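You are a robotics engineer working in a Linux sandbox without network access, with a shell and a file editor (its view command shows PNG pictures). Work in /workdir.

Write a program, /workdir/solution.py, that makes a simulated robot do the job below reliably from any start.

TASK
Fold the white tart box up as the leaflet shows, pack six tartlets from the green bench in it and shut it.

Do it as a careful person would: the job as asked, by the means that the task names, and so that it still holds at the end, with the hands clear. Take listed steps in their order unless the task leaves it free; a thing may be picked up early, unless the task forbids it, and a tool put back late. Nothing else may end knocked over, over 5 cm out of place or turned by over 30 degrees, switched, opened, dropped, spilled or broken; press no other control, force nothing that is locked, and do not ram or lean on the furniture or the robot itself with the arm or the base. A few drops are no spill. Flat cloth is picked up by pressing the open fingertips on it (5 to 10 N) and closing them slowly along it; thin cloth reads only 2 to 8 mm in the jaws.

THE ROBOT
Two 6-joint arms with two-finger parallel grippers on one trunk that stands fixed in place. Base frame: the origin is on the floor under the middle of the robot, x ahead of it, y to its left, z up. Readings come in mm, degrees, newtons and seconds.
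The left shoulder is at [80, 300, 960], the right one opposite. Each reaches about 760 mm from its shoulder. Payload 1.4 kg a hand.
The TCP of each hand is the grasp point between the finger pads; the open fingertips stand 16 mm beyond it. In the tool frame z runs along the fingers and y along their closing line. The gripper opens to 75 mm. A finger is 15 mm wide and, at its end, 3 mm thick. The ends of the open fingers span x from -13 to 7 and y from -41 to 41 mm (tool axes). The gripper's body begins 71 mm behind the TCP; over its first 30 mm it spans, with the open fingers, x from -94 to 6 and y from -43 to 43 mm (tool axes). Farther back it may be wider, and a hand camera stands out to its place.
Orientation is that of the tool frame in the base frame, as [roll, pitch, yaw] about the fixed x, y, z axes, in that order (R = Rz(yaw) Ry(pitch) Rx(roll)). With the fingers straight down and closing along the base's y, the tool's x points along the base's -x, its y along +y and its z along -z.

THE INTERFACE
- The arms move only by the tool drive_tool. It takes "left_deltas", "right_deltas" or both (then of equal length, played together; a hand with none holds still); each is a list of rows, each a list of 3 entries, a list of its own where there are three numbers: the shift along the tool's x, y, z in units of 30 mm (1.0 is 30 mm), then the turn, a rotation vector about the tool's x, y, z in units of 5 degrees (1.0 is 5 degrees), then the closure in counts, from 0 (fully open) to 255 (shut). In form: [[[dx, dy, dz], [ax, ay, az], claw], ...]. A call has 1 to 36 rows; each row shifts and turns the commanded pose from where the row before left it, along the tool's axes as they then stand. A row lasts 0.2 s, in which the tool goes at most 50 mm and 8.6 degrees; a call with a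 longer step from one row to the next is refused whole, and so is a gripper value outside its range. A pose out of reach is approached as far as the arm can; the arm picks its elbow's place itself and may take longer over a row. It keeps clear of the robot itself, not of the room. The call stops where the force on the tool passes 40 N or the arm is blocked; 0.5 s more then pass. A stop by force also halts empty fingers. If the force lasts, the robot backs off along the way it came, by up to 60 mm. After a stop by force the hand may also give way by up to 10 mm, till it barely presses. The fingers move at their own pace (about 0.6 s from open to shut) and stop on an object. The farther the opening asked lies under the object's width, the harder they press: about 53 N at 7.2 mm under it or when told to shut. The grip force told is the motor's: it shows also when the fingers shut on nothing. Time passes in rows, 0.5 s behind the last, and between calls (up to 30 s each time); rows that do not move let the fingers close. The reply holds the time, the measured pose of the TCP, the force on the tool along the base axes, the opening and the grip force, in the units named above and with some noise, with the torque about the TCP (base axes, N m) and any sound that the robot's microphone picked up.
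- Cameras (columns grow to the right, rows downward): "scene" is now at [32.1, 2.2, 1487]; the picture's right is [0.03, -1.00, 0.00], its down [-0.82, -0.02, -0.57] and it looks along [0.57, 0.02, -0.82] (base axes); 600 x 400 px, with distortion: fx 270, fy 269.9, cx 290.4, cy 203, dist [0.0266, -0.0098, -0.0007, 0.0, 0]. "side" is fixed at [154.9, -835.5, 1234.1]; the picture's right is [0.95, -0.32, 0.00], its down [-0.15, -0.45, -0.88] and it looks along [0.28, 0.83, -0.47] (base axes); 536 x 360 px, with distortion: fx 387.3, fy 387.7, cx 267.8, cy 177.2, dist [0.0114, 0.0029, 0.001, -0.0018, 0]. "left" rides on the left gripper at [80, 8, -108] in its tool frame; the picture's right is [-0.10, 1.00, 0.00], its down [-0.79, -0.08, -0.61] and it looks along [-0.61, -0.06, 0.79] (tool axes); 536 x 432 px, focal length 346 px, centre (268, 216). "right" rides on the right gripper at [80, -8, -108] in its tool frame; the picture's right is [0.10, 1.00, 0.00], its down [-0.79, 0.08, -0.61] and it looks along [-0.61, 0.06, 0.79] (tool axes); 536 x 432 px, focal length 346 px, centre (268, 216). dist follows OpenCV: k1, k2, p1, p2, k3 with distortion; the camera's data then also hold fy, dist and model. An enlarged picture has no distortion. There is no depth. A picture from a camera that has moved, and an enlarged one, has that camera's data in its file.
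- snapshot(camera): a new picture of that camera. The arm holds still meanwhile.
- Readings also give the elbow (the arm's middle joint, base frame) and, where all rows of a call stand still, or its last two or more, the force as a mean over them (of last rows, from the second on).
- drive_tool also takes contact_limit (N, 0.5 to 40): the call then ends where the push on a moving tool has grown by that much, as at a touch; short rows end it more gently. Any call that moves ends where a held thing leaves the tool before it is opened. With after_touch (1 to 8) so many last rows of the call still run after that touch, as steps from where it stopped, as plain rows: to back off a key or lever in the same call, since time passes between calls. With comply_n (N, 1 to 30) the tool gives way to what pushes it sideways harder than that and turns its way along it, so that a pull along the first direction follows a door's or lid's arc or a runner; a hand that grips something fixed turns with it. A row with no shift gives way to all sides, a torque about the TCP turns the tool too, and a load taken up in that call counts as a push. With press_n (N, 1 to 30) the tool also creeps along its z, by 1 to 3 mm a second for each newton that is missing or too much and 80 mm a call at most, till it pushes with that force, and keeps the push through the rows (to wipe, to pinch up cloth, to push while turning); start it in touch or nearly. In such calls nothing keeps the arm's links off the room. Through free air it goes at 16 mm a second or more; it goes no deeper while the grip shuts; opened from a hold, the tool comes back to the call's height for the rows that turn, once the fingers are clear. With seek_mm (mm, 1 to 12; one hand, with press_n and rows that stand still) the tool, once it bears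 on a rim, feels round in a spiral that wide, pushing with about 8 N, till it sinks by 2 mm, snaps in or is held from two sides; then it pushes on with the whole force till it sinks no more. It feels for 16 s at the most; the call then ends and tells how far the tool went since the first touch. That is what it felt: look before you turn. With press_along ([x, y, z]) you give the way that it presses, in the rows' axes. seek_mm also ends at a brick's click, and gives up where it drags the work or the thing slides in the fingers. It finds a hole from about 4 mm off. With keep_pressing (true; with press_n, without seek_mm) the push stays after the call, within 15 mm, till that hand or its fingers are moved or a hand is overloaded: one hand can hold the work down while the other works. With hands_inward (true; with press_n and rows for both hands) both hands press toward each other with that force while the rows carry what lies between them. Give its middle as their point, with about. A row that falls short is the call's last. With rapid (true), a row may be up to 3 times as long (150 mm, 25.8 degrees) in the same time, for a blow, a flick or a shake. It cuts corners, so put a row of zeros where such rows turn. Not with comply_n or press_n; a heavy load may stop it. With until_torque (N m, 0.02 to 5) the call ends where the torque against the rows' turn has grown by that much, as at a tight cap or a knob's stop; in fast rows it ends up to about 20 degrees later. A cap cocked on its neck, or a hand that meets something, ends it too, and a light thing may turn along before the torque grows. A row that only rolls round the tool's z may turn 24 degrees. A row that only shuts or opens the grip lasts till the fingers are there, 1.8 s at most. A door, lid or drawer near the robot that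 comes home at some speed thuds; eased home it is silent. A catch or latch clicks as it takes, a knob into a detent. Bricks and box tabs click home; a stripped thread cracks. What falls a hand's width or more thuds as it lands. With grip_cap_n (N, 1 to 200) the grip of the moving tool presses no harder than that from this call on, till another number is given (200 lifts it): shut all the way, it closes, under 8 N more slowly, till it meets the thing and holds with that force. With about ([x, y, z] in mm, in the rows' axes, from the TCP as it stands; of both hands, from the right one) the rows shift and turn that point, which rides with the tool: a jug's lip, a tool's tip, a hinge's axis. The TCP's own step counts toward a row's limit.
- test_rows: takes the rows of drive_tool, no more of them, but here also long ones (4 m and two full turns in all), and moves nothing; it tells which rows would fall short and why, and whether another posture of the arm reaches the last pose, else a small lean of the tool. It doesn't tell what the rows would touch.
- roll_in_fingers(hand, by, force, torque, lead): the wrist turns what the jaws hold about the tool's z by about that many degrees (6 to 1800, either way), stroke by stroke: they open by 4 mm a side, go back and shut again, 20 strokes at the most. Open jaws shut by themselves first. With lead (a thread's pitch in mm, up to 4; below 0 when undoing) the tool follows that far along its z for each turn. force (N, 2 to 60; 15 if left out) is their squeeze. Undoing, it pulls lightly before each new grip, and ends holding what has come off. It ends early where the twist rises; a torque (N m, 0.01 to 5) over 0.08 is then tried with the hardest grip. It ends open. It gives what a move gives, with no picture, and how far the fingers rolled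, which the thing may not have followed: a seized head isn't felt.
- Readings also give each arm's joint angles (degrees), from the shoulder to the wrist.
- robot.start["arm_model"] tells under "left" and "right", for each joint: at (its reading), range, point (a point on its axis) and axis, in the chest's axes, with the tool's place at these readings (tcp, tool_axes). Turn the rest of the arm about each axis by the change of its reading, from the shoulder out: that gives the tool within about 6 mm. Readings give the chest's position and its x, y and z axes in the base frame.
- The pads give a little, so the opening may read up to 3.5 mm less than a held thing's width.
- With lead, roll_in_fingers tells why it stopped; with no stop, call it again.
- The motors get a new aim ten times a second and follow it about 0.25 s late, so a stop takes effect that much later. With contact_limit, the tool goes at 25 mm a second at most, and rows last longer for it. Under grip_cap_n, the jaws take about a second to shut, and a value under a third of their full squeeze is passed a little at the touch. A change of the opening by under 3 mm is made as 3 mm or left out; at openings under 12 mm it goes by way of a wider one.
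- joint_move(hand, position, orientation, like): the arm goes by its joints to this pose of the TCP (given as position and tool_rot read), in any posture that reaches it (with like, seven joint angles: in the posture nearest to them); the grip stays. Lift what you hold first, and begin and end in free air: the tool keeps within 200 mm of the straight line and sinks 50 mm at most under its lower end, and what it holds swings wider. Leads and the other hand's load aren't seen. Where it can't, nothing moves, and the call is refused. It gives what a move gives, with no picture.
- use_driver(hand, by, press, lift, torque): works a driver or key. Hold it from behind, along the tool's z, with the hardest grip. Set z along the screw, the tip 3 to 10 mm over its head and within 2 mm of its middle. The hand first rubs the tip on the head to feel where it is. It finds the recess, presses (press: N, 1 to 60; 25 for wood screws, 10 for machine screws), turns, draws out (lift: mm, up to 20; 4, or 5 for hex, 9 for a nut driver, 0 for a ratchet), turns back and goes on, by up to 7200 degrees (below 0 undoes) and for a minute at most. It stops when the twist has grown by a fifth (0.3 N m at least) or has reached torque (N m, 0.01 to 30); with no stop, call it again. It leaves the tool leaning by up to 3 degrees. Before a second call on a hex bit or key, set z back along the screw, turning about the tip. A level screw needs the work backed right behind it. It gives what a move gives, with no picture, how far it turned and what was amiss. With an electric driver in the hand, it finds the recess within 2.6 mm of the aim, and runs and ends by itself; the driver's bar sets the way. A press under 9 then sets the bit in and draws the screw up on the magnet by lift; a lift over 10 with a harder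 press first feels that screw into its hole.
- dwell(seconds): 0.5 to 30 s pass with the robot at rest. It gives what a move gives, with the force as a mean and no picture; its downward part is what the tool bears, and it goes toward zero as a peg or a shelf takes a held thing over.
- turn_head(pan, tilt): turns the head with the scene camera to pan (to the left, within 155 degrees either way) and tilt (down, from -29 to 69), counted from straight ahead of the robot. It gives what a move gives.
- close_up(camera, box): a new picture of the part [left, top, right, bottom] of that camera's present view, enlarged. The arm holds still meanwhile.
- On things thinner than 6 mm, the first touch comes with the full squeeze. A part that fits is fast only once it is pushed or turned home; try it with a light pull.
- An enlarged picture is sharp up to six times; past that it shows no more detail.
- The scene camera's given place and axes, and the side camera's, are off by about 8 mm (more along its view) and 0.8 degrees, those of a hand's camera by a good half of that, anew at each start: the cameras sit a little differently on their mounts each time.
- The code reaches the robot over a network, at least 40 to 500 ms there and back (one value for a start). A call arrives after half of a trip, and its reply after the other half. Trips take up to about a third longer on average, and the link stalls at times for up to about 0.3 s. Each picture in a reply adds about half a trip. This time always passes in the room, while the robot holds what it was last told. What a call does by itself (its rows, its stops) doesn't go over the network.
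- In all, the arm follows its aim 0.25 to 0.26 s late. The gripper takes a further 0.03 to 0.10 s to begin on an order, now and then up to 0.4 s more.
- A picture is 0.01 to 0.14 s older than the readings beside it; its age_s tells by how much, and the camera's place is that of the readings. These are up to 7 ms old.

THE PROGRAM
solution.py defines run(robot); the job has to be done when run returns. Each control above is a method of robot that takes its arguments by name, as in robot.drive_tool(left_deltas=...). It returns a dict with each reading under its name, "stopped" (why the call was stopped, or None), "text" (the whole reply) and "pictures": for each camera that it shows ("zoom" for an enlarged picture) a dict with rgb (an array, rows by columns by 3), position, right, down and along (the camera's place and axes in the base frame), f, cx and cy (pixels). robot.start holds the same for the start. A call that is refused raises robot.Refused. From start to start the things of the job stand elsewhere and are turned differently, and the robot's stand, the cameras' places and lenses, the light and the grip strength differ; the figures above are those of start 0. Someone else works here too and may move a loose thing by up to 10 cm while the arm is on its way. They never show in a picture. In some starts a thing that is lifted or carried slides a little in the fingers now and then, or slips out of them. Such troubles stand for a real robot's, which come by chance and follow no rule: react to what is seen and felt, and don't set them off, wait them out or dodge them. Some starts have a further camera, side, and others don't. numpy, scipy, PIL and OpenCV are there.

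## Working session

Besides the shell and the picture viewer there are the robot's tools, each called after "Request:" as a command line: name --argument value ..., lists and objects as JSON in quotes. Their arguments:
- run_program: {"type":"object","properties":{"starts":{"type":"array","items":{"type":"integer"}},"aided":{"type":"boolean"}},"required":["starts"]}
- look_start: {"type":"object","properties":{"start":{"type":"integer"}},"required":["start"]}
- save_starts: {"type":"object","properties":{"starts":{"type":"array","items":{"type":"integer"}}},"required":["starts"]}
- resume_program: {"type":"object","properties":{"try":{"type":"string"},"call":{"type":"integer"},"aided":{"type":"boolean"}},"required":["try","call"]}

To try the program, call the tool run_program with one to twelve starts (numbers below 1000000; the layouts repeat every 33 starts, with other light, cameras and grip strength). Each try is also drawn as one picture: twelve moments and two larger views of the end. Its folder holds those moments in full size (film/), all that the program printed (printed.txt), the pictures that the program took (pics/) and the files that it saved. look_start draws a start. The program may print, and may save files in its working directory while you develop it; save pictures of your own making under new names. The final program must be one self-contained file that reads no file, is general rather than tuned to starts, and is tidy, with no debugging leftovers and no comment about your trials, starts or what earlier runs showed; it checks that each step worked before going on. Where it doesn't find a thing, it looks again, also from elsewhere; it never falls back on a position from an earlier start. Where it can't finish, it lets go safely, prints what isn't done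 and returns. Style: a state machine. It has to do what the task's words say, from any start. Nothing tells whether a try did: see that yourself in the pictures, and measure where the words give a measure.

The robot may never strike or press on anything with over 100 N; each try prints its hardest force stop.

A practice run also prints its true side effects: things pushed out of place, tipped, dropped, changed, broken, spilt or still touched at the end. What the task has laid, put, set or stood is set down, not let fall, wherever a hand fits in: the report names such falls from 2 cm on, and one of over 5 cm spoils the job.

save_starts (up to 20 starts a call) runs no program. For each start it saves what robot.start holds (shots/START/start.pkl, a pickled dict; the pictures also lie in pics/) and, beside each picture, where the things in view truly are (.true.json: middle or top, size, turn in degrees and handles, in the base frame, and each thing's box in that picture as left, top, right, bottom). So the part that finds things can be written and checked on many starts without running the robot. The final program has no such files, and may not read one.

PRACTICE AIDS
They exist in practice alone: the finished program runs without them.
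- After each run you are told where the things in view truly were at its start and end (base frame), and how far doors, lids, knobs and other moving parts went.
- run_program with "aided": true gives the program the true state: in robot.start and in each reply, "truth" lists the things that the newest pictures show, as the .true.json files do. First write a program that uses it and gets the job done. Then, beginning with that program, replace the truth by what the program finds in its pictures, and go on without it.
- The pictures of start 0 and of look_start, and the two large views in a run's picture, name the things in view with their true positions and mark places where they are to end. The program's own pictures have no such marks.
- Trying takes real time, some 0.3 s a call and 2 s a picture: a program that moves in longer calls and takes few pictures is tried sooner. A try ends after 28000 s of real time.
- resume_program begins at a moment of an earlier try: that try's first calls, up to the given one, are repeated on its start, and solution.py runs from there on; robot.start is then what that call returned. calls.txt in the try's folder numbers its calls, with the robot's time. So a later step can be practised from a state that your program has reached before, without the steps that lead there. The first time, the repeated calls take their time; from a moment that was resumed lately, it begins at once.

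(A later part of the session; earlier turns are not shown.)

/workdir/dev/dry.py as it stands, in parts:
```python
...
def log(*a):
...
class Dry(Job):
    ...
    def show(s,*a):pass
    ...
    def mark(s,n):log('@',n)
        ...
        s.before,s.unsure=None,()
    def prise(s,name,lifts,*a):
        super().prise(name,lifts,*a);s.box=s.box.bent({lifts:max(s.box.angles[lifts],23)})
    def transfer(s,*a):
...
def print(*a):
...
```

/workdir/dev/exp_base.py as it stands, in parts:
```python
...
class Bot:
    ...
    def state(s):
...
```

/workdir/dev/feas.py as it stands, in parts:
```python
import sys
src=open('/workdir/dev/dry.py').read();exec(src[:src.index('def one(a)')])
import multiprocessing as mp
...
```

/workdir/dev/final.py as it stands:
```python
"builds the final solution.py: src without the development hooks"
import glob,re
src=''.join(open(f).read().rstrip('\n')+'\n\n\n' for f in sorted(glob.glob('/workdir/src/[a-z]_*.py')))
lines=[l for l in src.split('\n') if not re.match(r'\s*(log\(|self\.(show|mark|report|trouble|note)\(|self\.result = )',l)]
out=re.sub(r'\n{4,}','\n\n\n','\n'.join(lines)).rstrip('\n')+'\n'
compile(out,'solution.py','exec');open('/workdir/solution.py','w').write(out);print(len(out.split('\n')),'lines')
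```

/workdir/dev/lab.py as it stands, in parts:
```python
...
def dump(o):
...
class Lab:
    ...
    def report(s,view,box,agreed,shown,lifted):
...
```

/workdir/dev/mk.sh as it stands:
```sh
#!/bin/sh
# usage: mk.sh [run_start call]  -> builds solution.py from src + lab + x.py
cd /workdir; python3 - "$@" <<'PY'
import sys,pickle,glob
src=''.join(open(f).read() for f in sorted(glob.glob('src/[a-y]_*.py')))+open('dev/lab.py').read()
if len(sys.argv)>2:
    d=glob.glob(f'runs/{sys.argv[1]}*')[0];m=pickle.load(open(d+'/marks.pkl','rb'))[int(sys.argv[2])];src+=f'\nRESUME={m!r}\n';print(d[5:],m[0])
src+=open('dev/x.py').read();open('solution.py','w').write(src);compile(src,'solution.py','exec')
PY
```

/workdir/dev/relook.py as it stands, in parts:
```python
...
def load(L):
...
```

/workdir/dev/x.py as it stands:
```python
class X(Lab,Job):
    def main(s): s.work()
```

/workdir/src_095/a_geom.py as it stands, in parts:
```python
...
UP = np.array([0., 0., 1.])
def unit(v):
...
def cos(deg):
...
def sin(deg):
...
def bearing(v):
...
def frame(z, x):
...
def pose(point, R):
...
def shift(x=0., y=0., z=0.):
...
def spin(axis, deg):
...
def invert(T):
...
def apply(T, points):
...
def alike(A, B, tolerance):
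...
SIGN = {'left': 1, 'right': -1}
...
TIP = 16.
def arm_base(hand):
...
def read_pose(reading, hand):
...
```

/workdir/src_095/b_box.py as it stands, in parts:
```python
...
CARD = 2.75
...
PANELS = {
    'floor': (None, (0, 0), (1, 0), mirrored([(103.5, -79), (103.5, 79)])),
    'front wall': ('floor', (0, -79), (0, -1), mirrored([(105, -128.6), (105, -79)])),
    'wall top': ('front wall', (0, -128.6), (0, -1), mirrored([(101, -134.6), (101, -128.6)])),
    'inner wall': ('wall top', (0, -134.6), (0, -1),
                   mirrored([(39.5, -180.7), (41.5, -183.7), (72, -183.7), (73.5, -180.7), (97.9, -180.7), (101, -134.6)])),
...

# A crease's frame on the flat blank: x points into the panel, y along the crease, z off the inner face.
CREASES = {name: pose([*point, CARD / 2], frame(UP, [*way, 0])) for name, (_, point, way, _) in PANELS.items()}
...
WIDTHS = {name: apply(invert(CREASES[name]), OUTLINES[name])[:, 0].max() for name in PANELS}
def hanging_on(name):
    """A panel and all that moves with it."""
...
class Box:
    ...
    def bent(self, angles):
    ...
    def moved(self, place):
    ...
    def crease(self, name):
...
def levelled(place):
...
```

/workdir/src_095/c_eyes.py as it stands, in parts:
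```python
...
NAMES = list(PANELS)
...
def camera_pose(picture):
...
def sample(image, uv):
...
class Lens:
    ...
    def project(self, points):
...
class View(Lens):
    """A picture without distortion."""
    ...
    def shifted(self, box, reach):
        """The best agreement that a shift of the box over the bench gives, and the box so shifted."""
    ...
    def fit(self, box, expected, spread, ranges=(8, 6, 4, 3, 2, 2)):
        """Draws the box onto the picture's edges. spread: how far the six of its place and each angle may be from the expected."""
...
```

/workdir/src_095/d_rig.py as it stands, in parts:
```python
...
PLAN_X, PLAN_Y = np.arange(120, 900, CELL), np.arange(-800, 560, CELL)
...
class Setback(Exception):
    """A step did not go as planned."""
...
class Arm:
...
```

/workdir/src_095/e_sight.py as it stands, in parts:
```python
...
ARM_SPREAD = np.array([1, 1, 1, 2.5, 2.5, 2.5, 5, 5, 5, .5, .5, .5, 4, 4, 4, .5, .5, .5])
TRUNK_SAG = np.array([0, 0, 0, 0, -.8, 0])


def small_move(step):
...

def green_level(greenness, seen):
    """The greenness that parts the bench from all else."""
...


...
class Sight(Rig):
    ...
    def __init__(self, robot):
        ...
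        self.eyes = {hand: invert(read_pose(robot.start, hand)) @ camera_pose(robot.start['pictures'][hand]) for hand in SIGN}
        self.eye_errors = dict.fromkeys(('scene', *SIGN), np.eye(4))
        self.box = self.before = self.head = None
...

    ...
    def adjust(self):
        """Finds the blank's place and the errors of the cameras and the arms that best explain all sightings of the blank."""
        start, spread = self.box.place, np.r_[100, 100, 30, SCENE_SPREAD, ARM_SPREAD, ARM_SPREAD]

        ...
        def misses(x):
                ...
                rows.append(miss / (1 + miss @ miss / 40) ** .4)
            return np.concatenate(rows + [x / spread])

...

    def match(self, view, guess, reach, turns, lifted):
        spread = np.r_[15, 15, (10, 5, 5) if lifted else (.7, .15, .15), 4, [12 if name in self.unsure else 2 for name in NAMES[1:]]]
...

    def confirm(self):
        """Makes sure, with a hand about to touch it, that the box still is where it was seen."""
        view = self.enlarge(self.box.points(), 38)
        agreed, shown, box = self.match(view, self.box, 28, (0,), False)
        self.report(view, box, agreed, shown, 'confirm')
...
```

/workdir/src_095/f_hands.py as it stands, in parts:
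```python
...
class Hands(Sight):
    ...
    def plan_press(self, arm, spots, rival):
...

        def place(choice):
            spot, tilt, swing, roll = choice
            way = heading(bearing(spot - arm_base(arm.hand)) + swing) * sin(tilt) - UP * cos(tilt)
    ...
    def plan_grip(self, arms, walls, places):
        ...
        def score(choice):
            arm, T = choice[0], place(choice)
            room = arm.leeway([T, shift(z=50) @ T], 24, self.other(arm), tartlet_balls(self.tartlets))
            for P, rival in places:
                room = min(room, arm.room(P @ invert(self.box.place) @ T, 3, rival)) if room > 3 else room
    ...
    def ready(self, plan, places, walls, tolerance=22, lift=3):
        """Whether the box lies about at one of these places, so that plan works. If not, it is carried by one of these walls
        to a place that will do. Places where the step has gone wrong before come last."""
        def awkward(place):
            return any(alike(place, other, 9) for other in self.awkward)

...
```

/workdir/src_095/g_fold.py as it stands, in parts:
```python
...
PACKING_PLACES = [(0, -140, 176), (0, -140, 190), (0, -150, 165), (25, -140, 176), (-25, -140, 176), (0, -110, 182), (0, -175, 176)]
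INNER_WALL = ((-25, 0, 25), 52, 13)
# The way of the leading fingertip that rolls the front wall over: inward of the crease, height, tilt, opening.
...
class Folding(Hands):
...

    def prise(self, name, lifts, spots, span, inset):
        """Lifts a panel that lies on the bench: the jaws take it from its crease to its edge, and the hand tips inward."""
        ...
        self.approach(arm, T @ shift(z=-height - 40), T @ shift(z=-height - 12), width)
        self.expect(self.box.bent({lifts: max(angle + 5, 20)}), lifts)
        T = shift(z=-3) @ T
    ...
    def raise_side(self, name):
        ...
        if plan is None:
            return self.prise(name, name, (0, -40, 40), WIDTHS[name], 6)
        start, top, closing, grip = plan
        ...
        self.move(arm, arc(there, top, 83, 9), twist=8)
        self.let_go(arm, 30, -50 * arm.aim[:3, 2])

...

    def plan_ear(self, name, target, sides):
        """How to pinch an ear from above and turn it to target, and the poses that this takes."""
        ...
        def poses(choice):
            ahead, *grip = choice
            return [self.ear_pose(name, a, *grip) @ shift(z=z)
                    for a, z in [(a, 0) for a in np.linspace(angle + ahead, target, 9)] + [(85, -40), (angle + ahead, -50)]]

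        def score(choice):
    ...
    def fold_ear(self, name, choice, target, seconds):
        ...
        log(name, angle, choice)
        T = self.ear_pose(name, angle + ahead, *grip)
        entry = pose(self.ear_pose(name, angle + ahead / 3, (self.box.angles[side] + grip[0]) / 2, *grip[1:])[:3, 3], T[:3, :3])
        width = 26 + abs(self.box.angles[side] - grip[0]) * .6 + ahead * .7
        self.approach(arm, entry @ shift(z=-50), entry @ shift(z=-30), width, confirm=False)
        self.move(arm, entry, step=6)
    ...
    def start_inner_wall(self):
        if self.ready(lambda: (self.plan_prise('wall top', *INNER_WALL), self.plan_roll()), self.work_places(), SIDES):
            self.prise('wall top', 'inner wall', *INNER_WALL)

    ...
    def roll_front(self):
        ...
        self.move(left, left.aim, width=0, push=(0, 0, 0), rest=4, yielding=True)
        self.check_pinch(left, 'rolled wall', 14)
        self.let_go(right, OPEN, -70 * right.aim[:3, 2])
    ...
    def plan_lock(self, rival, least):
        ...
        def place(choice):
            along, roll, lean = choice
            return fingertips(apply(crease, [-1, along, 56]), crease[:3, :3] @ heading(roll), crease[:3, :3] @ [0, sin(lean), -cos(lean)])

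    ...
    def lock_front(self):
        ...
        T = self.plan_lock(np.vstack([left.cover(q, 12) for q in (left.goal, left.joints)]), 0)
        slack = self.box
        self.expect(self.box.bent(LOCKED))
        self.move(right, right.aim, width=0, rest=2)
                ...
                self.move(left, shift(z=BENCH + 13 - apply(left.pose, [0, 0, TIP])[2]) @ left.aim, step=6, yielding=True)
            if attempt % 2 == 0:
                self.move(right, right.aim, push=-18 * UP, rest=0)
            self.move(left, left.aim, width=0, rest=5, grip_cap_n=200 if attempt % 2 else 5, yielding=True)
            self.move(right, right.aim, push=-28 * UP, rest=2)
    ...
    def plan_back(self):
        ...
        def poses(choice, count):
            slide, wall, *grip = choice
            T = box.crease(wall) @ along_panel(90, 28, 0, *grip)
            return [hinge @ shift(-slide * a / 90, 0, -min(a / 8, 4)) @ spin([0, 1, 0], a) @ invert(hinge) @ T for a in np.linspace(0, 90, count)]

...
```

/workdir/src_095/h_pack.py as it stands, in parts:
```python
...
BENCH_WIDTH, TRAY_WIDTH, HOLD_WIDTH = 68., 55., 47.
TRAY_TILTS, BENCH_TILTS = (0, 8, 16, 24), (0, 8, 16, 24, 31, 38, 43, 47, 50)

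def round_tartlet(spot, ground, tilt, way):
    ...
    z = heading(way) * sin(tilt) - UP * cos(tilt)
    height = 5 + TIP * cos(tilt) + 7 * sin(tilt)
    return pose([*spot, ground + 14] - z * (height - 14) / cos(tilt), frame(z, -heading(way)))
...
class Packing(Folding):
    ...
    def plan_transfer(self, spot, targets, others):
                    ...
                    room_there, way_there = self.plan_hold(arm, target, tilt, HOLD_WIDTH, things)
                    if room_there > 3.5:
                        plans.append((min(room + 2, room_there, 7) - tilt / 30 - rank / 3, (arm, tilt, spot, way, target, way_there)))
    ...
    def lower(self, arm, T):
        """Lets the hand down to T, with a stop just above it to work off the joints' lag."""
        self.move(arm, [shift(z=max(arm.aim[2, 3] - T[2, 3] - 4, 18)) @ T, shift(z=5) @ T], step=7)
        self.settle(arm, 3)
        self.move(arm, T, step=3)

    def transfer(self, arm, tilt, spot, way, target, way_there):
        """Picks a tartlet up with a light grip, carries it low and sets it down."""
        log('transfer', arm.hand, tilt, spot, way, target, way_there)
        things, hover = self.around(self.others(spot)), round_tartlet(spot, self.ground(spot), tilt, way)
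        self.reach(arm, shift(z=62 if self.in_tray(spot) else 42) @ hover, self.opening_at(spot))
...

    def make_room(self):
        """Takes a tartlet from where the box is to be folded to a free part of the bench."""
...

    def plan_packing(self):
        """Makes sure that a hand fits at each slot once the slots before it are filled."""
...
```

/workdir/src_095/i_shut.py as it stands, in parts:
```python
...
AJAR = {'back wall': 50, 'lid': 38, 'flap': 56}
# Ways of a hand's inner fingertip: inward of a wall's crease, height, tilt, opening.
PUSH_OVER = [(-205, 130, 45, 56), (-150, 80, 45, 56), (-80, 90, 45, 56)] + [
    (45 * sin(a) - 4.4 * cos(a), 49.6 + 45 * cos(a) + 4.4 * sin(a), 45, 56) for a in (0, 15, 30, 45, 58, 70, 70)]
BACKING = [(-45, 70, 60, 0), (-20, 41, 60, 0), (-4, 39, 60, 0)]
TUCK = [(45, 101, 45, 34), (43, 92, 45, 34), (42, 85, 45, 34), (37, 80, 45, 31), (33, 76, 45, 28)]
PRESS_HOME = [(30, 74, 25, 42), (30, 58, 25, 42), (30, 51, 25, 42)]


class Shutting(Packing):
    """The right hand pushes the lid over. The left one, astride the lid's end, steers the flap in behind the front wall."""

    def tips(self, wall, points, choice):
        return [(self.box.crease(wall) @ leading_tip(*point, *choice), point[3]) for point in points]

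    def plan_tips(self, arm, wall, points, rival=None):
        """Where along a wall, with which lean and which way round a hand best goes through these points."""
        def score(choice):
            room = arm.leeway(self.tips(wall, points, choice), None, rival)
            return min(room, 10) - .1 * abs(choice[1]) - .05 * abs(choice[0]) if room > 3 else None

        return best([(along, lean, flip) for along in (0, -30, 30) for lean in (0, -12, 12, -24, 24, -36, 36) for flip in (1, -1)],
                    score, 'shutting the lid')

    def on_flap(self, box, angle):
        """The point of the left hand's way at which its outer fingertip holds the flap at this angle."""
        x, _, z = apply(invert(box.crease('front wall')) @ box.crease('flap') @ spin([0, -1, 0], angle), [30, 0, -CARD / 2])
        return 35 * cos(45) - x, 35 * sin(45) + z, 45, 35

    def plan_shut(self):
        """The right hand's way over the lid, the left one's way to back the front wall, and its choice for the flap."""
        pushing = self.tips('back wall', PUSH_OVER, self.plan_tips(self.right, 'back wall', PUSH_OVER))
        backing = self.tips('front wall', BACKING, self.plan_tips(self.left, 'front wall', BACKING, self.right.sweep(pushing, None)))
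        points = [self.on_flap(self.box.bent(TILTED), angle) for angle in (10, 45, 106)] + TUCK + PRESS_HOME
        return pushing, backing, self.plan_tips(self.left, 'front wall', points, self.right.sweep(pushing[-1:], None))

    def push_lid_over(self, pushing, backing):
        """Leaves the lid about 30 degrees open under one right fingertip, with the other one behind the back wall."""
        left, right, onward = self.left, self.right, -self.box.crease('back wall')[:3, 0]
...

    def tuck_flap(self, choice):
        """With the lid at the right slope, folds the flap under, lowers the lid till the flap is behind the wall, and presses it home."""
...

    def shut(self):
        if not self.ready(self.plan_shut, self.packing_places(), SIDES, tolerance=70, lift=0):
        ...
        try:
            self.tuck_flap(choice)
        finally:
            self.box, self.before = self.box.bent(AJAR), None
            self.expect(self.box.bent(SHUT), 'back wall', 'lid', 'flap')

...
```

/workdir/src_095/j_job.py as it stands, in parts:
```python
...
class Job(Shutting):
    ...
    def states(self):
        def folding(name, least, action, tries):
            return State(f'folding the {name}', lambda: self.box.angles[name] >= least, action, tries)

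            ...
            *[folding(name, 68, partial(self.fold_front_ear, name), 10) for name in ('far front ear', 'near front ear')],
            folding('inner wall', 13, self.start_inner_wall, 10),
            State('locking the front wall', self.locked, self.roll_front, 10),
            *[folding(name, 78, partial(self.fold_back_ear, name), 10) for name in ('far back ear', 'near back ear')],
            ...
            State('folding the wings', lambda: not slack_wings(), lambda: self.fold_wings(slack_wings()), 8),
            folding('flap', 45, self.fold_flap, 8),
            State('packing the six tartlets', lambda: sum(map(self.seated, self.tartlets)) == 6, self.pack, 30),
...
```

```bash
cd /workdir; cat > /tmp/ed1.py <<'EOF'
def sub(path, old, new, count=1):
    s = open(path).read()
    assert s.count(old) >= 1, (path, old[:70])
    assert count != 1 or s.count(old) == 1, ('ambiguous', path, old[:70])
    open(path, 'w').write(s.replace(old, new))
EOF
cat > /tmp/ed2.py <<'EOF'
exec(open('/tmp/ed1.py').read())
E='src/e_sight.py'
sub(E,"TRUNK_SAG = np.array([0, 0, 0, 0, -.8, 0])\n","""TRUNK_SAG = np.array([0, 0, 0, 0, -.8, 0])
FINGER_OUTLINE = np.array([(-26.5, 0, -10), (-6, 0, TIP), (5.7, 0, TIP), (5.7, 2.7, TIP), (6.7, 6.5, -10)])
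""")
sub(E,"def green_level(",'''def fingertips_in(view, width):
    """The middle of the open fingertips in the camera's frame, or None. The view's camera is given in the tool's frame."""
    marks = []
    for side in 1, -1:
        outline = (FINGER_OUTLINE + [0, width / 2, 0]) * [1, side, 1]
        for a, b, count in zip(outline, outline[1:], (7, 4, 2, 9)):
            marks += [(a + (i + .5) / count * (b - a), side * unit(b - a)) for i in range(count)]
    points, along = map(np.array, zip(*marks))
    way = (view.project(points + along) - view.project(points))[:, ::-1] * [-1, 1]
    way /= np.linalg.norm(way, axis=1)[:, None]
    across, steps = np.arange(-15, 15, .6), np.arange(-2.5, 2.6, .25)
    moves = np.stack(np.meshgrid(across, across, np.arange(-12, 13, 2.)), -1).reshape(-1, 3) @ view.camera[:3, :3].T
    fall = np.maximum(-(sample(view.slope, view.project(points + moves[:, None])) * way).sum(2), 0)
    move = moves[(fall / (fall + .04)).mean(1).argmax()]
    for _ in range(3):
        uv = view.project(points + move)
        contrast = view.contrast(dict(uv=uv, way=way, darkening=np.ones(len(uv))), steps)
        peak = np.maximum(contrast - .8 * contrast.max(1)[:, None], 0)
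        miss = peak @ steps / (peak.sum(1) + 1e-6)
        trust = np.clip(contrast.max(1) - .3, 0, .3) / (1 + miss ** 2)
        slopes = ((view.project(points + move + np.eye(3)[:, None]) - uv) * way).sum(2).T
        move = move + np.linalg.lstsq(slopes * trust[:, None], miss * trust, rcond=None)[0]
    return apply(invert(view.camera), move + [0, 0, TIP]) if contrast.max(1).mean() > .47 else None


def green_level(''')
sub(E,"""        self.eye_errors = dict.fromkeys(""","""        self.tips_seen = {hand: fingertips_in(View(robot.start['pictures'][hand], self.eyes[hand]), robot.start[hand + '_grip_width'])
                          for hand in SIGN}
        self.eye_errors = dict.fromkeys(""")
sub(E,"""            return np.concatenate(rows + [x / spread])""","""            for hand, tips in self.tips_seen.items():
                if tips is not None:
                    rows.append((apply(invert(self.eyes[hand] @ small_move(arms[hand][12:])), [0, 0, TIP]) - tips) / (.6, .6, 1.3))
            return np.concatenate(rows + [x / spread])""")
sub(E,"that best explain all sightings of the blank.","that best explain all that they have seen.")
s=open(E).read()
i=s.index("    def match(self");j=s.index("    def confirm(self")
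s=s[:i]+'''    def match(self, view, guess, reach, turns, spans, lifted=False):
        """Fits the box to a view, starting this far round a guess; spans tells between which angles its creases are sought."""
        spread = np.r_[15, 15, (10, 5, 5) if lifted else (.7, .15, .15), 4, [12 if name in spans else 2 for name in NAMES[1:]]]
        _, box = max((view.shifted(guess.moved(guess.place @ spin(UP, yaw)), reach) for yaw in turns), key=lambda found: found[0])
        for ranges in (8, 6, 4), (5, 4, 3, 2, 2):
            for name, (least, most) in spans.items():
                angles = np.arange(max(least, -12), most, 2.5)
                trials = [box.bent({name: angle}) for angle in angles]
                if name == 'lid' and 'back wall' in spans:
                    slope = sum(max(trials, key=lambda trial: view.agreement(trial)[0]).angles[part] for part in LID[:2])
                    trials += [box.bent({'lid': angle, 'back wall': slope - angle}) for angle in angles if abs(slope - angle - 48) < 50]
                box = max(trials, key=lambda trial: view.agreement(trial)[0] - abs(trial.angles[name] - guess.angles[name]) / 60)
            settled = guess.bent({name: box.angles[name] for name in spans})
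            box, _ = view.fit(box, settled.moved(guess.place if lifted else levelled(box.place)), spread, ranges)
        return (*view.agreement(box), box if lifted else box.moved(levelled(box.place)))

    def look(self, lifted=False):
        """Finds the box and its angles anew: first as it should be, then otherwise folded, then farther off."""
        def search(guesses, reach, turns, spans):
            view = self.enlarge(np.vstack([box.points() for box in guesses]), max(reach, 28) + 10)
            agreed, shown, box = max((self.match(view, guess, reach, turns, spans, lifted) for guess in guesses), key=lambda found: found[0])
            self.report(view, box, agreed, shown, lifted)
            return agreed / (shown + 10), box

        def between(names, below, above):
            return {name: (min(box.angles[name] for box in states) - below, max(box.angles[name] for box in states) + above) for name in names}

        states = [box for box in (self.box, self.before) if box]
        usual, wide = between(self.unsure, 15, 22), between(LID if self.clicks > 1 else FRONT, 45, 45)
        found = [search(states, 28, (-4, 0, 4), usual)]
        if found[0][0] < .28:
            agreement, box = search(states, 4, (0,), {**usual, **wide})
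            found.append((agreement - .02, box))
        for reach, turns in (132, range(-40, 41, 4)), (280, range(-70, 71, 5)):
            if max(agreement for agreement, _ in found) < .24:
                place = search(states, reach, turns, usual)[1].place
                found.append(search([state.moved(place) for state in states], 28, (-4, 0, 4), {**usual, **wide}))
        agreement, box = max(found, key=lambda item: item[0])
        if agreement < .19:
            raise Setback('the box cannot be made out')
        self.box, self.before, self.unsure = box, None, ()

'''+s[j:]
open(E,'w').write(s)
sub(E,"self.match(view, self.box, 28, (0,), False)","self.match(view, self.box, 28, (0,), {})")
sub('src/b_box.py',"# A crease's frame on the flat blank","""FRONT = ('front wall', 'inner wall')
LID = ('back wall', 'lid', 'flap')

# A crease's frame on the flat blank""")
sub('src/b_box.py',"}\n\nFRONT","}\nFRONT")

F='src/f_hands.py'
sub(F,"""            room = arm.leeway([T, shift(z=50) @ T], 24, self.other(arm), tartlet_balls(self.tartlets))
""","""            room = arm.leeway([T, shift(z=50) @ T], 24, self.other(arm), things)
""")
sub(F,"""        def place(choice):
            _, wall, *grip = choice""","""        things = self.standing(*(name for name in PANELS if name not in hanging_on('back wall')))

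        def place(choice):
            _, wall, *grip = choice""")
sub(F,"return any(alike(place, other, 9) for other in self.awkward)","return sum(alike(place, other, 9) for other in self.awkward) // 2")
sub(F,"has gone wrong before come last","has gone wrong twice come last")

G='src/g_fold.py'
sub(G,"INNER_WALL = ((-25, 0, 25), 52, 13)","INNER_WALL = ('inner wall', (-25, 0, 25), 46, 5)")
sub(G,"def prise(self, name, lifts, spots, span, inset):","def prise(self, name, spots, span, inset):")
sub(G,"self.expect(self.box.bent({lifts: max(angle + 5, 20)}), lifts)","self.expect(self.box.bent({name: max(angle + 12, 20)}), name)")
sub(G,"self.prise(name, name, (0, -40, 40)","self.prise(name, (0, -40, 40)")
sub(G,"self.plan_prise('wall top', *INNER_WALL)","self.plan_prise(*INNER_WALL)")
sub(G,"self.prise('wall top', 'inner wall', *INNER_WALL)","self.prise(*INNER_WALL)")
sub(G,"self.check_pinch(left, 'rolled wall', 14)","self.check_pinch(left, 'rolled wall', 11.5)")
sub(G,"apply(crease, [-1, along, 56])","apply(crease, [-3.5, along, 56])")
sub(G,"""            if attempt % 2 == 0:
                self.move(right, right.aim, push=-18 * UP, rest=0)
""","""            if attempt in (2, 4, 6):
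                T = shift(*inward * {2: 2, 4: -5, 6: 3}[attempt]) @ T
                self.move(right, [(right.aim, None, (0, 0, 0)), shift(z=8) @ T], step=5)
                self.settle(right)
                self.move(right, [shift(z=-3) @ T, (shift(z=-3) @ T, None, -14 * UP)], step=5, rest=0)
""")
sub(G,"        slack = self.box\n","        slack, inward = self.box, -self.box.crease('front wall')[:3, 0]\n")
sub(G,"along_panel(90, 28, 0, *grip)","along_panel(90, 23, 0, *grip)")
sub(G,"shift(-slide * a / 90, 0, -min(a / 8, 4))","shift(-slide * min(a / 25, 1), 0, min(a / 4, 2))")

H='src/h_pack.py'
sub(H,"height = 5 + TIP","height = 3 + TIP")
sub(H,'''to work off the joints' lag."""''','''to work off the joints' lag. There their lead is taken away, or they would creep."""''')
sub(H,"""        self.move(arm, T, step=3)

""","""        self.move(arm, T, step=3)
        if arm.pose[2, 3] - T[2, 3] > 2:
            self.settle(arm, 1)
        arm.way[:] = 0

""")
s=open(H).read()
i=s.index("    def make_room(self");j=s.index("    def plan_packing(self")
s=s[:i]+'''    def plan_room(self, margin=0):
        """A transfer of a tartlet from where the box is to be folded to a free part of the bench, or None."""
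        for spot in sorted((spot for spot in self.tartlets if self.in_the_way(spot, margin)), key=lambda spot: -spot[1]):
            free = [place for place in self.free_spots(spot, 80) if not self.in_the_way(place, 35)]
            free.sort(key=lambda place: np.linalg.norm(place - spot) / 3 + abs(np.linalg.norm(place - arm_base('left')[:2]) - 400))
            if plan := self.plan_transfer(spot, free[:30:5], self.others(spot)):
                return plan
        return None

    def make_room(self):
        if not (plan := self.plan_room()):
            raise Setback('no hand can take the tartlets out of the way')
        self.transfer(*plan)

    def with_room(self, step):
        """Takes a step of the folding, unless a tartlet has come into its way and has to be moved first."""
        if plan := self.plan_room(-25):
            self.transfer(*plan)
        else:
            step()

'''+s[j:]
open(H,'w').write(s)

J='src/j_job.py'
sub(J,"lambda: self.box.angles[name] >= least, action, tries)","lambda: self.box.angles[name] >= least, partial(self.with_room, action), tries)")
sub(J,"folding('inner wall', 13, self.start_inner_wall, 10)","folding('inner wall', 28, self.start_inner_wall, 12)")
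sub(J,"self.locked, self.roll_front, 10)","self.locked, partial(self.with_room, self.roll_front), 10)")
sub(J,"folding('flap', 45, self.fold_flap, 8),","State('folding the flap', lambda: self.box.angles['flap'] >= 45, self.fold_flap, 8),")
sub(J,"-50 * arm.aim[:3, 2])","-75 * arm.aim[:3, 2])")

I='src/i_shut.py'
s=open(I).read()
i=s.index("# Ways of a hand's inner");j=s.index("class Shutting")
s=s[:i]+'''# Ways of a hand's inner fingertip: inward of a wall's crease, height, tilt, opening.
BACKING = [(-45, 70, 60, 0), (-20, 41, 60, 0), (-4, 39, 60, 0)]
PRESS_HOME = [(36, 72, 25, 30), (30, 72, 22, 43), (30, 58, 22, 43), (30, 51, 22, 43)]


def over_the_lid(last):
    """The way of the fingertip that comes up from behind the lid and turns it to this angle."""
    return [(-205, 130, 45, 56), (-150, 80, 45, 56), (-80, 90, 45, 56)] + [
        (45 * sin(a) - 4.4 * cos(a), 49.6 + 45 * cos(a) + 4.4 * sin(a), 45, 56) for a in last * np.array([0, .21, .43, .64, .83, 1, 1])]


def from_front(box, name, point):
    """How far inward of the front crease, and how high, a point is that is given along a panel from its crease."""
    x, _, z = apply(invert(box.crease('front wall')) @ box.crease(name) @ spin([0, -1, 0], box.angles[name]), point)
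    return np.array([-x, z])


def on_flap(box, angle):
    """Where a fingertip holds the flap at this angle."""
    return from_front(box.bent({'flap': angle}), 'flap', [27, 0, -CARD / 2])


def trailing(tip, width):
    """The point of a hand's way at which its outer fingertip is at tip."""
    return (*(tip + width * sin(45)), 45, width)


def lowering(box, tip):
    """The way on which the outer fingertip goes down with the lid, from tip to just over the front wall's top."""
    hinge = from_front(box, 'lid', [0, 0, 0])
    radius = np.linalg.norm(tip - hinge)
    return [trailing(np.array([hinge[0] - np.sqrt(radius ** 2 - (z - hinge[1]) ** 2), z]), 30) for z in np.linspace(tip[1], 53, 8)]


'''+s[j:]
i=s.index("    def on_flap(self");j=s.index("    def push_lid_over")
s=s[:i]+'''    def plan_shut(self):
        """The right hand's way over the lid, the left one's way to back the front wall, and its choice for the flap."""
        way, tilted = over_the_lid(70 - max(self.box.angles['lid'], 0) / 5), self.box.bent(TILTED)
        pushing = self.tips('back wall', way, self.plan_tips(self.right, 'back wall', way))
        backing = self.tips('front wall', BACKING, self.plan_tips(self.left, 'front wall', BACKING, self.right.sweep(pushing, None)))
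        points = [trailing(on_flap(tilted, angle), 37) for angle in (10, 45, 120)] + lowering(tilted, on_flap(tilted, 115))[::7] + PRESS_HOME
        return pushing, backing, self.plan_tips(self.left, 'front wall', points, self.right.sweep(pushing[-1:], None))

'''+s[j:]
i=s.index("    def tuck_flap");j=s.index("    def shut(self")
s=s[:i]+'''    def slope_lid(self):
        """Brings the lid to a slope at which the flap can swing in over the front wall."""
        for _ in range(4):
            self.expect(self.box, *LID)
            self.look()
            slope = 180 - self.box.angles['back wall'] - self.box.angles['lid']
            if 20 < slope < 36:
                return
            self.move(self.right, shift(z=np.clip((30 - slope) / 1.5, -8, 8)) @ self.right.aim, step=3)
        raise Setback('the lid does not stand as it should')

    def fold_flap_under(self, choice):
        """Folds the flap till its edge will come down well behind the front wall. Gives the way on from there."""
        left, start = self.left, self.box
        tips = [on_flap(start, angle) for angle in np.linspace(start.angles['flap'] - 16, 112, 9)]
        (first, width), *arc = self.tips('front wall', [trailing(tip, 37) for tip in tips], choice)
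        self.approach(left, first @ shift(z=-25), first, width, confirm=False)
        self.track(left, arc, 8, step=6, yielding=True)
        for _ in range(4):
            self.show(left, 'under')
            self.expect(self.box.bent({'flap': 102}), *LID)
            self.look()
            hinge, edge = from_front(self.box, 'lid', [0, 0, 0]), from_front(self.box, 'flap', [WIDTHS['flap'], 0, 0])
            lack = 19 - (hinge[0] - np.linalg.norm(edge - hinge))
            log('  lack', lack)
            if lack < 3:
                return self.tips('front wall', lowering(self.box, tips[-1]), choice)
            tips.append(tips[-1] + unit(hinge - tips[-1]) * min(lack * .8, 8))
            self.track(left, self.tips('front wall', [trailing(tips[-1], 37)] * 2, choice), 9, step=3, yielding=True)
        raise Setback('the flap does not fold under')

    def tuck_flap(self, choice):
        """Lowers the lid till the flap is behind the front wall, and presses it home."""
        left, right = self.left, self.right
        way = self.fold_flap_under(choice)
        self.move(left, way[:1], yielding=True)
        self.track(left, way[1:], 10, step=6, rest=0, yielding=True)
        for _ in range(4):
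            self.show(left, 'tuck')
            if left.pose[2, 3] - left.aim[2, 3] > 2.5:
                self.track(left, way[-1:], 10, yielding=True)
        if left.pose[2, 3] - left.aim[2, 3] > 7:
            raise Setback('the flap did not go in behind the front wall')
        turned, *way, (near, _), (home, _) = self.tips('front wall', PRESS_HOME, choice)
        self.move(left, [turned], step=8, push=-3 * UP, yielding=True)
        self.show(left, 'turned')
        self.move(left, way + [near], step=8, push=(0, 0, 0), yielding=True)
        for depth in range(2, 26, 2):
            if left.pose[2, 3] < home[2, 3] + 1:
                break
            self.move(left, shift(z=-depth) @ near, yielding=True)
        self.show(left, 'pressed')
        self.move(right, right.aim @ shift(z=-50), push=(0, 0, 0), yielding=True)
        self.release(left)

'''+s[j:]
open(I,'w').write(s)
sub(I,"""            self.tuck_flap(choice)
        finally""","""            self.slope_lid()
            self.mark('lid')
            self.tuck_flap(choice)
        finally""")
sub(I,"self.expect(self.box.bent(SHUT), 'back wall', 'lid', 'flap')","self.expect(self.box.bent(SHUT), *LID)")
sub('dev/dry.py',"""    def prise(s,name,lifts,*a):
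        super().prise(name,lifts,*a);s.box=s.box.bent({lifts:max(s.box.angles[lifts],23)})""","""    def prise(s,name,*a):
        super().prise(name,*a);s.box=s.box.bent({name:max(s.box.angles[name],23)})
    def fold_flap_under(s,c):
        b=s.box;s.look=lambda **k:(Dry.look(s),setattr(s,'box',s.box.bent({'flap':110})));r=super().fold_flap_under(c);del s.look;return r""")
EOF
python3 /tmp/ed2.py && (time python3 dev/dry.py 0 4 19 1 2>&1 | cut -c1-300)
```

```text
0 298 42s rows 3877 brought 2 r24 l8 l24 l16b r16 l24 l24b r0 ok
4 338 44s rows 3665 brought 5 r0 l16 l24 l0b r24 l38b r0 [('packing the six tartlets', 'no hand can bring another tartlet to the box', ['pack', 'pack_next'])]
19 354 23s rows 1088 brought 3 l24b l0b l43b [('folding the far front ear', 'there is no clear way for the hand', ['with_room', 'fold_front_ear', 'fold_ear'])]
1 274 43s rows 3983 brought 3 l0b l24b r0 r24 l8 l24 l24 l31b r0 ok
real	1m28.693s
user	2m32.013s
sys	0m0.913s
```

```bash
cd /workdir; cat dev/edges.json; cat > /tmp/d19.py <<'EOF'
import sys
sys.argv=['x','-v']
src=open('/workdir/dev/dry.py').read().split('import multiprocessing')[0];exec(src)
import builtins
for n in 19,4:
    s=Dry(n)
    V=False
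    try: s.work()
    except SystemExit: pass
    print(n,s.bad,'box',s.box.place[:2,3],bearing(s.box.place[:,0]),'tarts',[t.round() for t in s.tartlets],[s.on_floor(t).round() for t in s.tartlets if s.in_tray(t)])
    d={k:v for k,v in s.__dict__.items() if k!='robot'}
    pickle.dump(d,open(f'/tmp/dry{n}.pkl','wb'))
    for a in s.left,s.right: print(a.hand,a.goal,a.aim[:3,3])
EOF
python3 /tmp/d19.py
```

```text
{"0": [298, 641], "1": [274, 648], "2": [338, 698], "3": [214, 681], "4": [338, 715], "5": [210, 603], "6": [266, 672], "7": [230, 651], "8": [274, 631], "9": [298, 652], "10": [202, 575], "11": [286, 650], "12": [250, 603], "13": [314, 680], "14": [202, 546], "15": [246, 627], "16": [190, 570], "17": [246, 602], "18": [246, 640], "19": [354, 711]}19 [('folding the far front ear', 'there is no clear way for the hand', ['with_room', 'fold_front_ear', 'fold_ear'])] box [ 425. -218.] -178.61080318670878 tarts [array([451.,  75.]), array([619.,  86.]), array([468., 336.]), array([538.,  74.]), array([450., 246.]), array([432., 156.])] []
left [ 52.  41. 124. -24. 113. 107.] [376. -63. 761.]
right [-42.   7. 103.  70.  90. -16.] [ 245. -485.  955.]
4 [('packing the six tartlets', 'no hand can bring another tartlet to the box', ['pack', 'pack_next'])] box [ 430. -137.] 172.71514329307868 tarts [array([ 482., -175.]), array([ 369., -161.]), array([ 376., -104.]), array([ 489., -119.]), array([ 426., -168.]), array([719., 111.])] [array([-57.,  31.]), array([57., 31.]), array([ 57., -26.]), array([-57., -26.]), array([ 0., 31.])]
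left [-42.   7. 103.  70.  90. -16.] [245. 485. 955.]
right [-42.   7. 103.  70.  90. -16.] [ 245. -485.  955.]
```

```bash
cd /workdir; cat > /tmp/d4.py <<'EOF'
import sys,zlib
sys.argv=['x']
src=open('/workdir/dev/dry.py').read().split('import multiprocessing')[0];exec(src)
s=Dry(4);s.__dict__.update(pickle.load(open('/tmp/dry4.pkl','rb')))
m=pickle.load(open('runs/090_start4/marks.pkl','rb'));d=pickle.loads(zlib.decompress(m[min(m)][1]));f=d['left'][1]['fence']
print(PLAN_Y[130:270:6]);print(f[130:270:6]);print(s.left.fence[130:270:6]);print(d['tartlets'])
spot=s.tartlets[5];things=s.around(s.others(spot))
for fence in s.left.fence,f:
    s.left.fence=s.right.fence=fence
    print([(t,np.round(s.plan_hold(s.left,spot,t,68,things),1).tolist()) for t in (31,38,43,47,50,54,58)])
s=Dry(19);s.__dict__.update(pickle.load(open('/tmp/dry19.pkl','rb')))
ch,poses=s.plan_ear('far front ear',150,(78,86));print(ch)
arm=s.right;name='far front ear';angle=s.box.angles[name];ahead,*grip=ch
T=s.ear_pose(name,angle+ahead,*grip);entry=pose(s.ear_pose(name,angle+ahead/3,(s.box.angles['far side']+grip[0])/2,*grip[1:])[:3,3],T[:3,:3])
for z in 0,-30,-50: print(arm.solve(entry@shift(z=z)),arm.room(entry@shift(z=z),40),arm.room(entry@shift(z=z),40,s.other(arm)),arm.solve(T@shift(z=z)))
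EOF
python3 /tmp/d4.py
```

```text
[-280. -256. -232. -208. -184. -160. -136. -112.  -88.  -64.  -40.  -16.    8.   32.   56.   80.  104.  128.  152.  176.  200.  224.  248.  272.]
[708. 708. 708. 708. 708. 708. 708. 708. 708. 708. 704. 704. 704. 708. 896. 896. 896. 896. 896. 896. 896. 896. 896. 896.]
[715 715 715 715 715 715 715 715 715 715 715 715 715 888 888 888 888 888 888 888 888 888 888 888]
[array([719., 114.]), array([540., 183.]), array([636.,  74.]), array([431.,  65.]), array([451., 178.]), array([543.,  65.])]
[(31, [-85.8, -16.0]), (38, [-57.1, -16.0]), (43, [-37.8, -16.0]), (47, [-1.8, -16.0]), (50, [1.3, -16.0]), (54, [-1.4, 14.0]), (58, [-8.4, -16.0])]
[(31, [-85.8, -16.0]), (38, [-57.1, -16.0]), (43, [-37.8, -16.0]), (47, [-1.8, -16.0]), (50, [1.3, -16.0]), (54, [-1.4, 14.0]), (58, [-8.4, -16.0])]
(24, 86, 1, -12)
[ 22.  71.  34.  78. 101.  87.] 8.84864774085893 8.84864774085893 [ 23.  65.  46.  72. 101.  87.]
[ 23.  75.  20.  89. 101.  88.] -5.490248012136096 -5.490248012136096 [ 23.  65.  39.  79. 101.  88.]
[ 23.  76.  -5.   0. 100.  88.] -30.092933004961537 -30.092933004961537 [ 24.  66.  33.  85. 100.  88.]
```

```bash
cd /workdir; cat > /tmp/ed2.py <<'EOF'
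exec(open('/tmp/ed1.py').read())
G='src/g_fold.py'
sub(G,"""    def plan_ear(self""",'''    def ear_entry(self, name, ahead, side, *grip):
        """The pose in which the open jaws come down on an ear as it stands."""
        angle, halfway = self.box.angles[name], (self.box.angles[PANELS[name][0]] + side) / 2
        return pose(self.ear_pose(name, angle + ahead / 3, halfway, *grip)[:3, 3], self.ear_pose(name, angle + ahead, side, *grip)[:3, :3])

    def plan_ear(self''')
sub(G,"""            return [self.ear_pose(name, a, *grip) @ shift(z=z)
                    for a, z in [(a, 0) for a in np.linspace(angle + ahead, target, 9)] + [(85, -40), (angle + ahead, -50)]]
""","""            return [self.ear_pose(name, a, *grip) for a in np.linspace(angle + ahead, target, 9)] + [
                self.ear_pose(name, 85, *grip) @ shift(z=-40), self.ear_entry(name, *choice) @ shift(z=-42)]
""")
sub(G,"""        T = self.ear_pose(name, angle + ahead, *grip)
        entry = pose(self.ear_pose(name, angle + ahead / 3, (self.box.angles[side] + grip[0]) / 2, *grip[1:])[:3, 3], T[:3, :3])
""","""        T, entry = self.ear_pose(name, angle + ahead, *grip), self.ear_entry(name, *choice)
""")
sub(G,"self.approach(arm, entry @ shift(z=-50), entry @ shift(z=-30), width, confirm=False)","self.approach(arm, entry @ shift(z=-42), entry @ shift(z=-30), width, confirm=False)")
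H='src/h_pack.py'
sub(H,"38, 43, 47, 50)","38, 43, 46, 48.5, 50)")
sub(H,"if room_there > 3.5:","if room_there > (3.5 if self.in_tray(target) else 1):")
EOF
python3 /tmp/ed2.py && (time python3 dev/dry.py 4 19 2>&1 | cut -c1-300); cat > /tmp/t.py <<'EOF'
import glob,pickle,time
exec(''.join(open(f).read() for f in sorted(glob.glob('/workdir/src/[a-e]_*.py'))))
np.set_printoptions(precision=1,suppress=True,linewidth=200)
t=time.time()
for n in 0,9,11:
    st=pickle.load(open(f'shots/{n}/start.pkl','rb'))
    for hand in SIGN:
        p=st['pictures'][hand];eye=invert(read_pose(st,hand))@camera_pose(p)
        print(n,hand,fingertips_in(View(p,eye),st[hand+'_grip_width'])-apply(invert(eye),[0,0,TIP]))
print(time.time()-t)
EOF
python3 /tmp/t.py; python3 dev/tips.py | tail -2 | cut -c1-900
```

```text
4 338 40s rows 4230 brought 5 r0 l16 l24 l0b r24 l38b r0 l50b r0 ok
19 354 72s rows 4581 brought 5 l24b l0b l43b r24 l24 l0b r16 l0b r0 l24 l31b r8 ok
0 left [ -0.2  -5.2 -11.9]
0 right [-0.1  0.4  1.7]
9 left [-1.5  0.9 -1.5]
9 right [0.9 4.3 6.6]
11 left [-1.3  1.6 -7.6]
11 right [10.2  3.5 -1.2]
1.4419240951538086
0 l [ -0.2  -5.2 -12. ] 0.66 | 0 r [-0.1  0.4  1.5] 0.82 | 1 l [ 1.4  1.9 -0.2] 0.72 | 1 r [-0.4 -1.  -5.6] 0.81 | 2 l [0.6 0.1 4.4] 0.73 | 2 r [-4.2  3.  -2.9] 0.82 | 3 l [ 4.5 -0.9  0.4] 0.6 | 3 r [-8.3  2.1  3.7] 0.76 | 4 l [ 1.  -1.1 -7. ] 0.68 | 4 r [0.7 1.  8. ] 0.84 | 5 l [ 3.5 -1.   4.2] 0.82 | 5 r [ 2.   2.2 -8.4] 0.74 | 6 l [4.6 3.9 5.8] 0.83 | 6 r [ 0.9  2.9 -2.3] 0.86 | 7 l [ 0.6 -3.   3.5] 0.73 | 7 r [-3.  -2.   4.6] 0.72 | 8 l [-4.1 -1.  -2.6] 0.75 | 8 r [-0.8  0.1 -5.5] 0.81 | 9 l [-1.4  0.9 -1.5] 0.67 | 9 r [0.9 4.3 6.6] 0.82 | 10 l [ 1.4  1.9 -2.9] 0.69 | 10 r [-3.1  3.1  1. ] 0.82 | 11 l [-1.3  1.7 -7.6] 0.67 | 11 r [10.2  3.6 -1.3] 0.83 | 12 l [-1.6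  0.   2.9] 0.63 | 12 r [-5.2  0.1 -1.8] 0.82 | 13 l [ 6.  -0.2  2.1] 0.77 | 13 r [-1.2  2.2 -5.1] 0.81 | 14 l [ 4.   1.9 -7.2] 0.82 | 14 r [-2.1  2.3  7.5] 0.81 | 15 l [ 1.7 -2.2 -6.9] 0.67 | 15 r [ 1.7 -5.6 -6.4] 0.74 | 16
[ 1.  -0.2 -1.5] [-0.5  1.3  0.4] [3.2 2.6 5.3]
real	1m12.723s
user	1m51.753s
sys	0m0.545s
```

```bash
cd /workdir; sh dev/mk.sh
```

```text
(no output)
```

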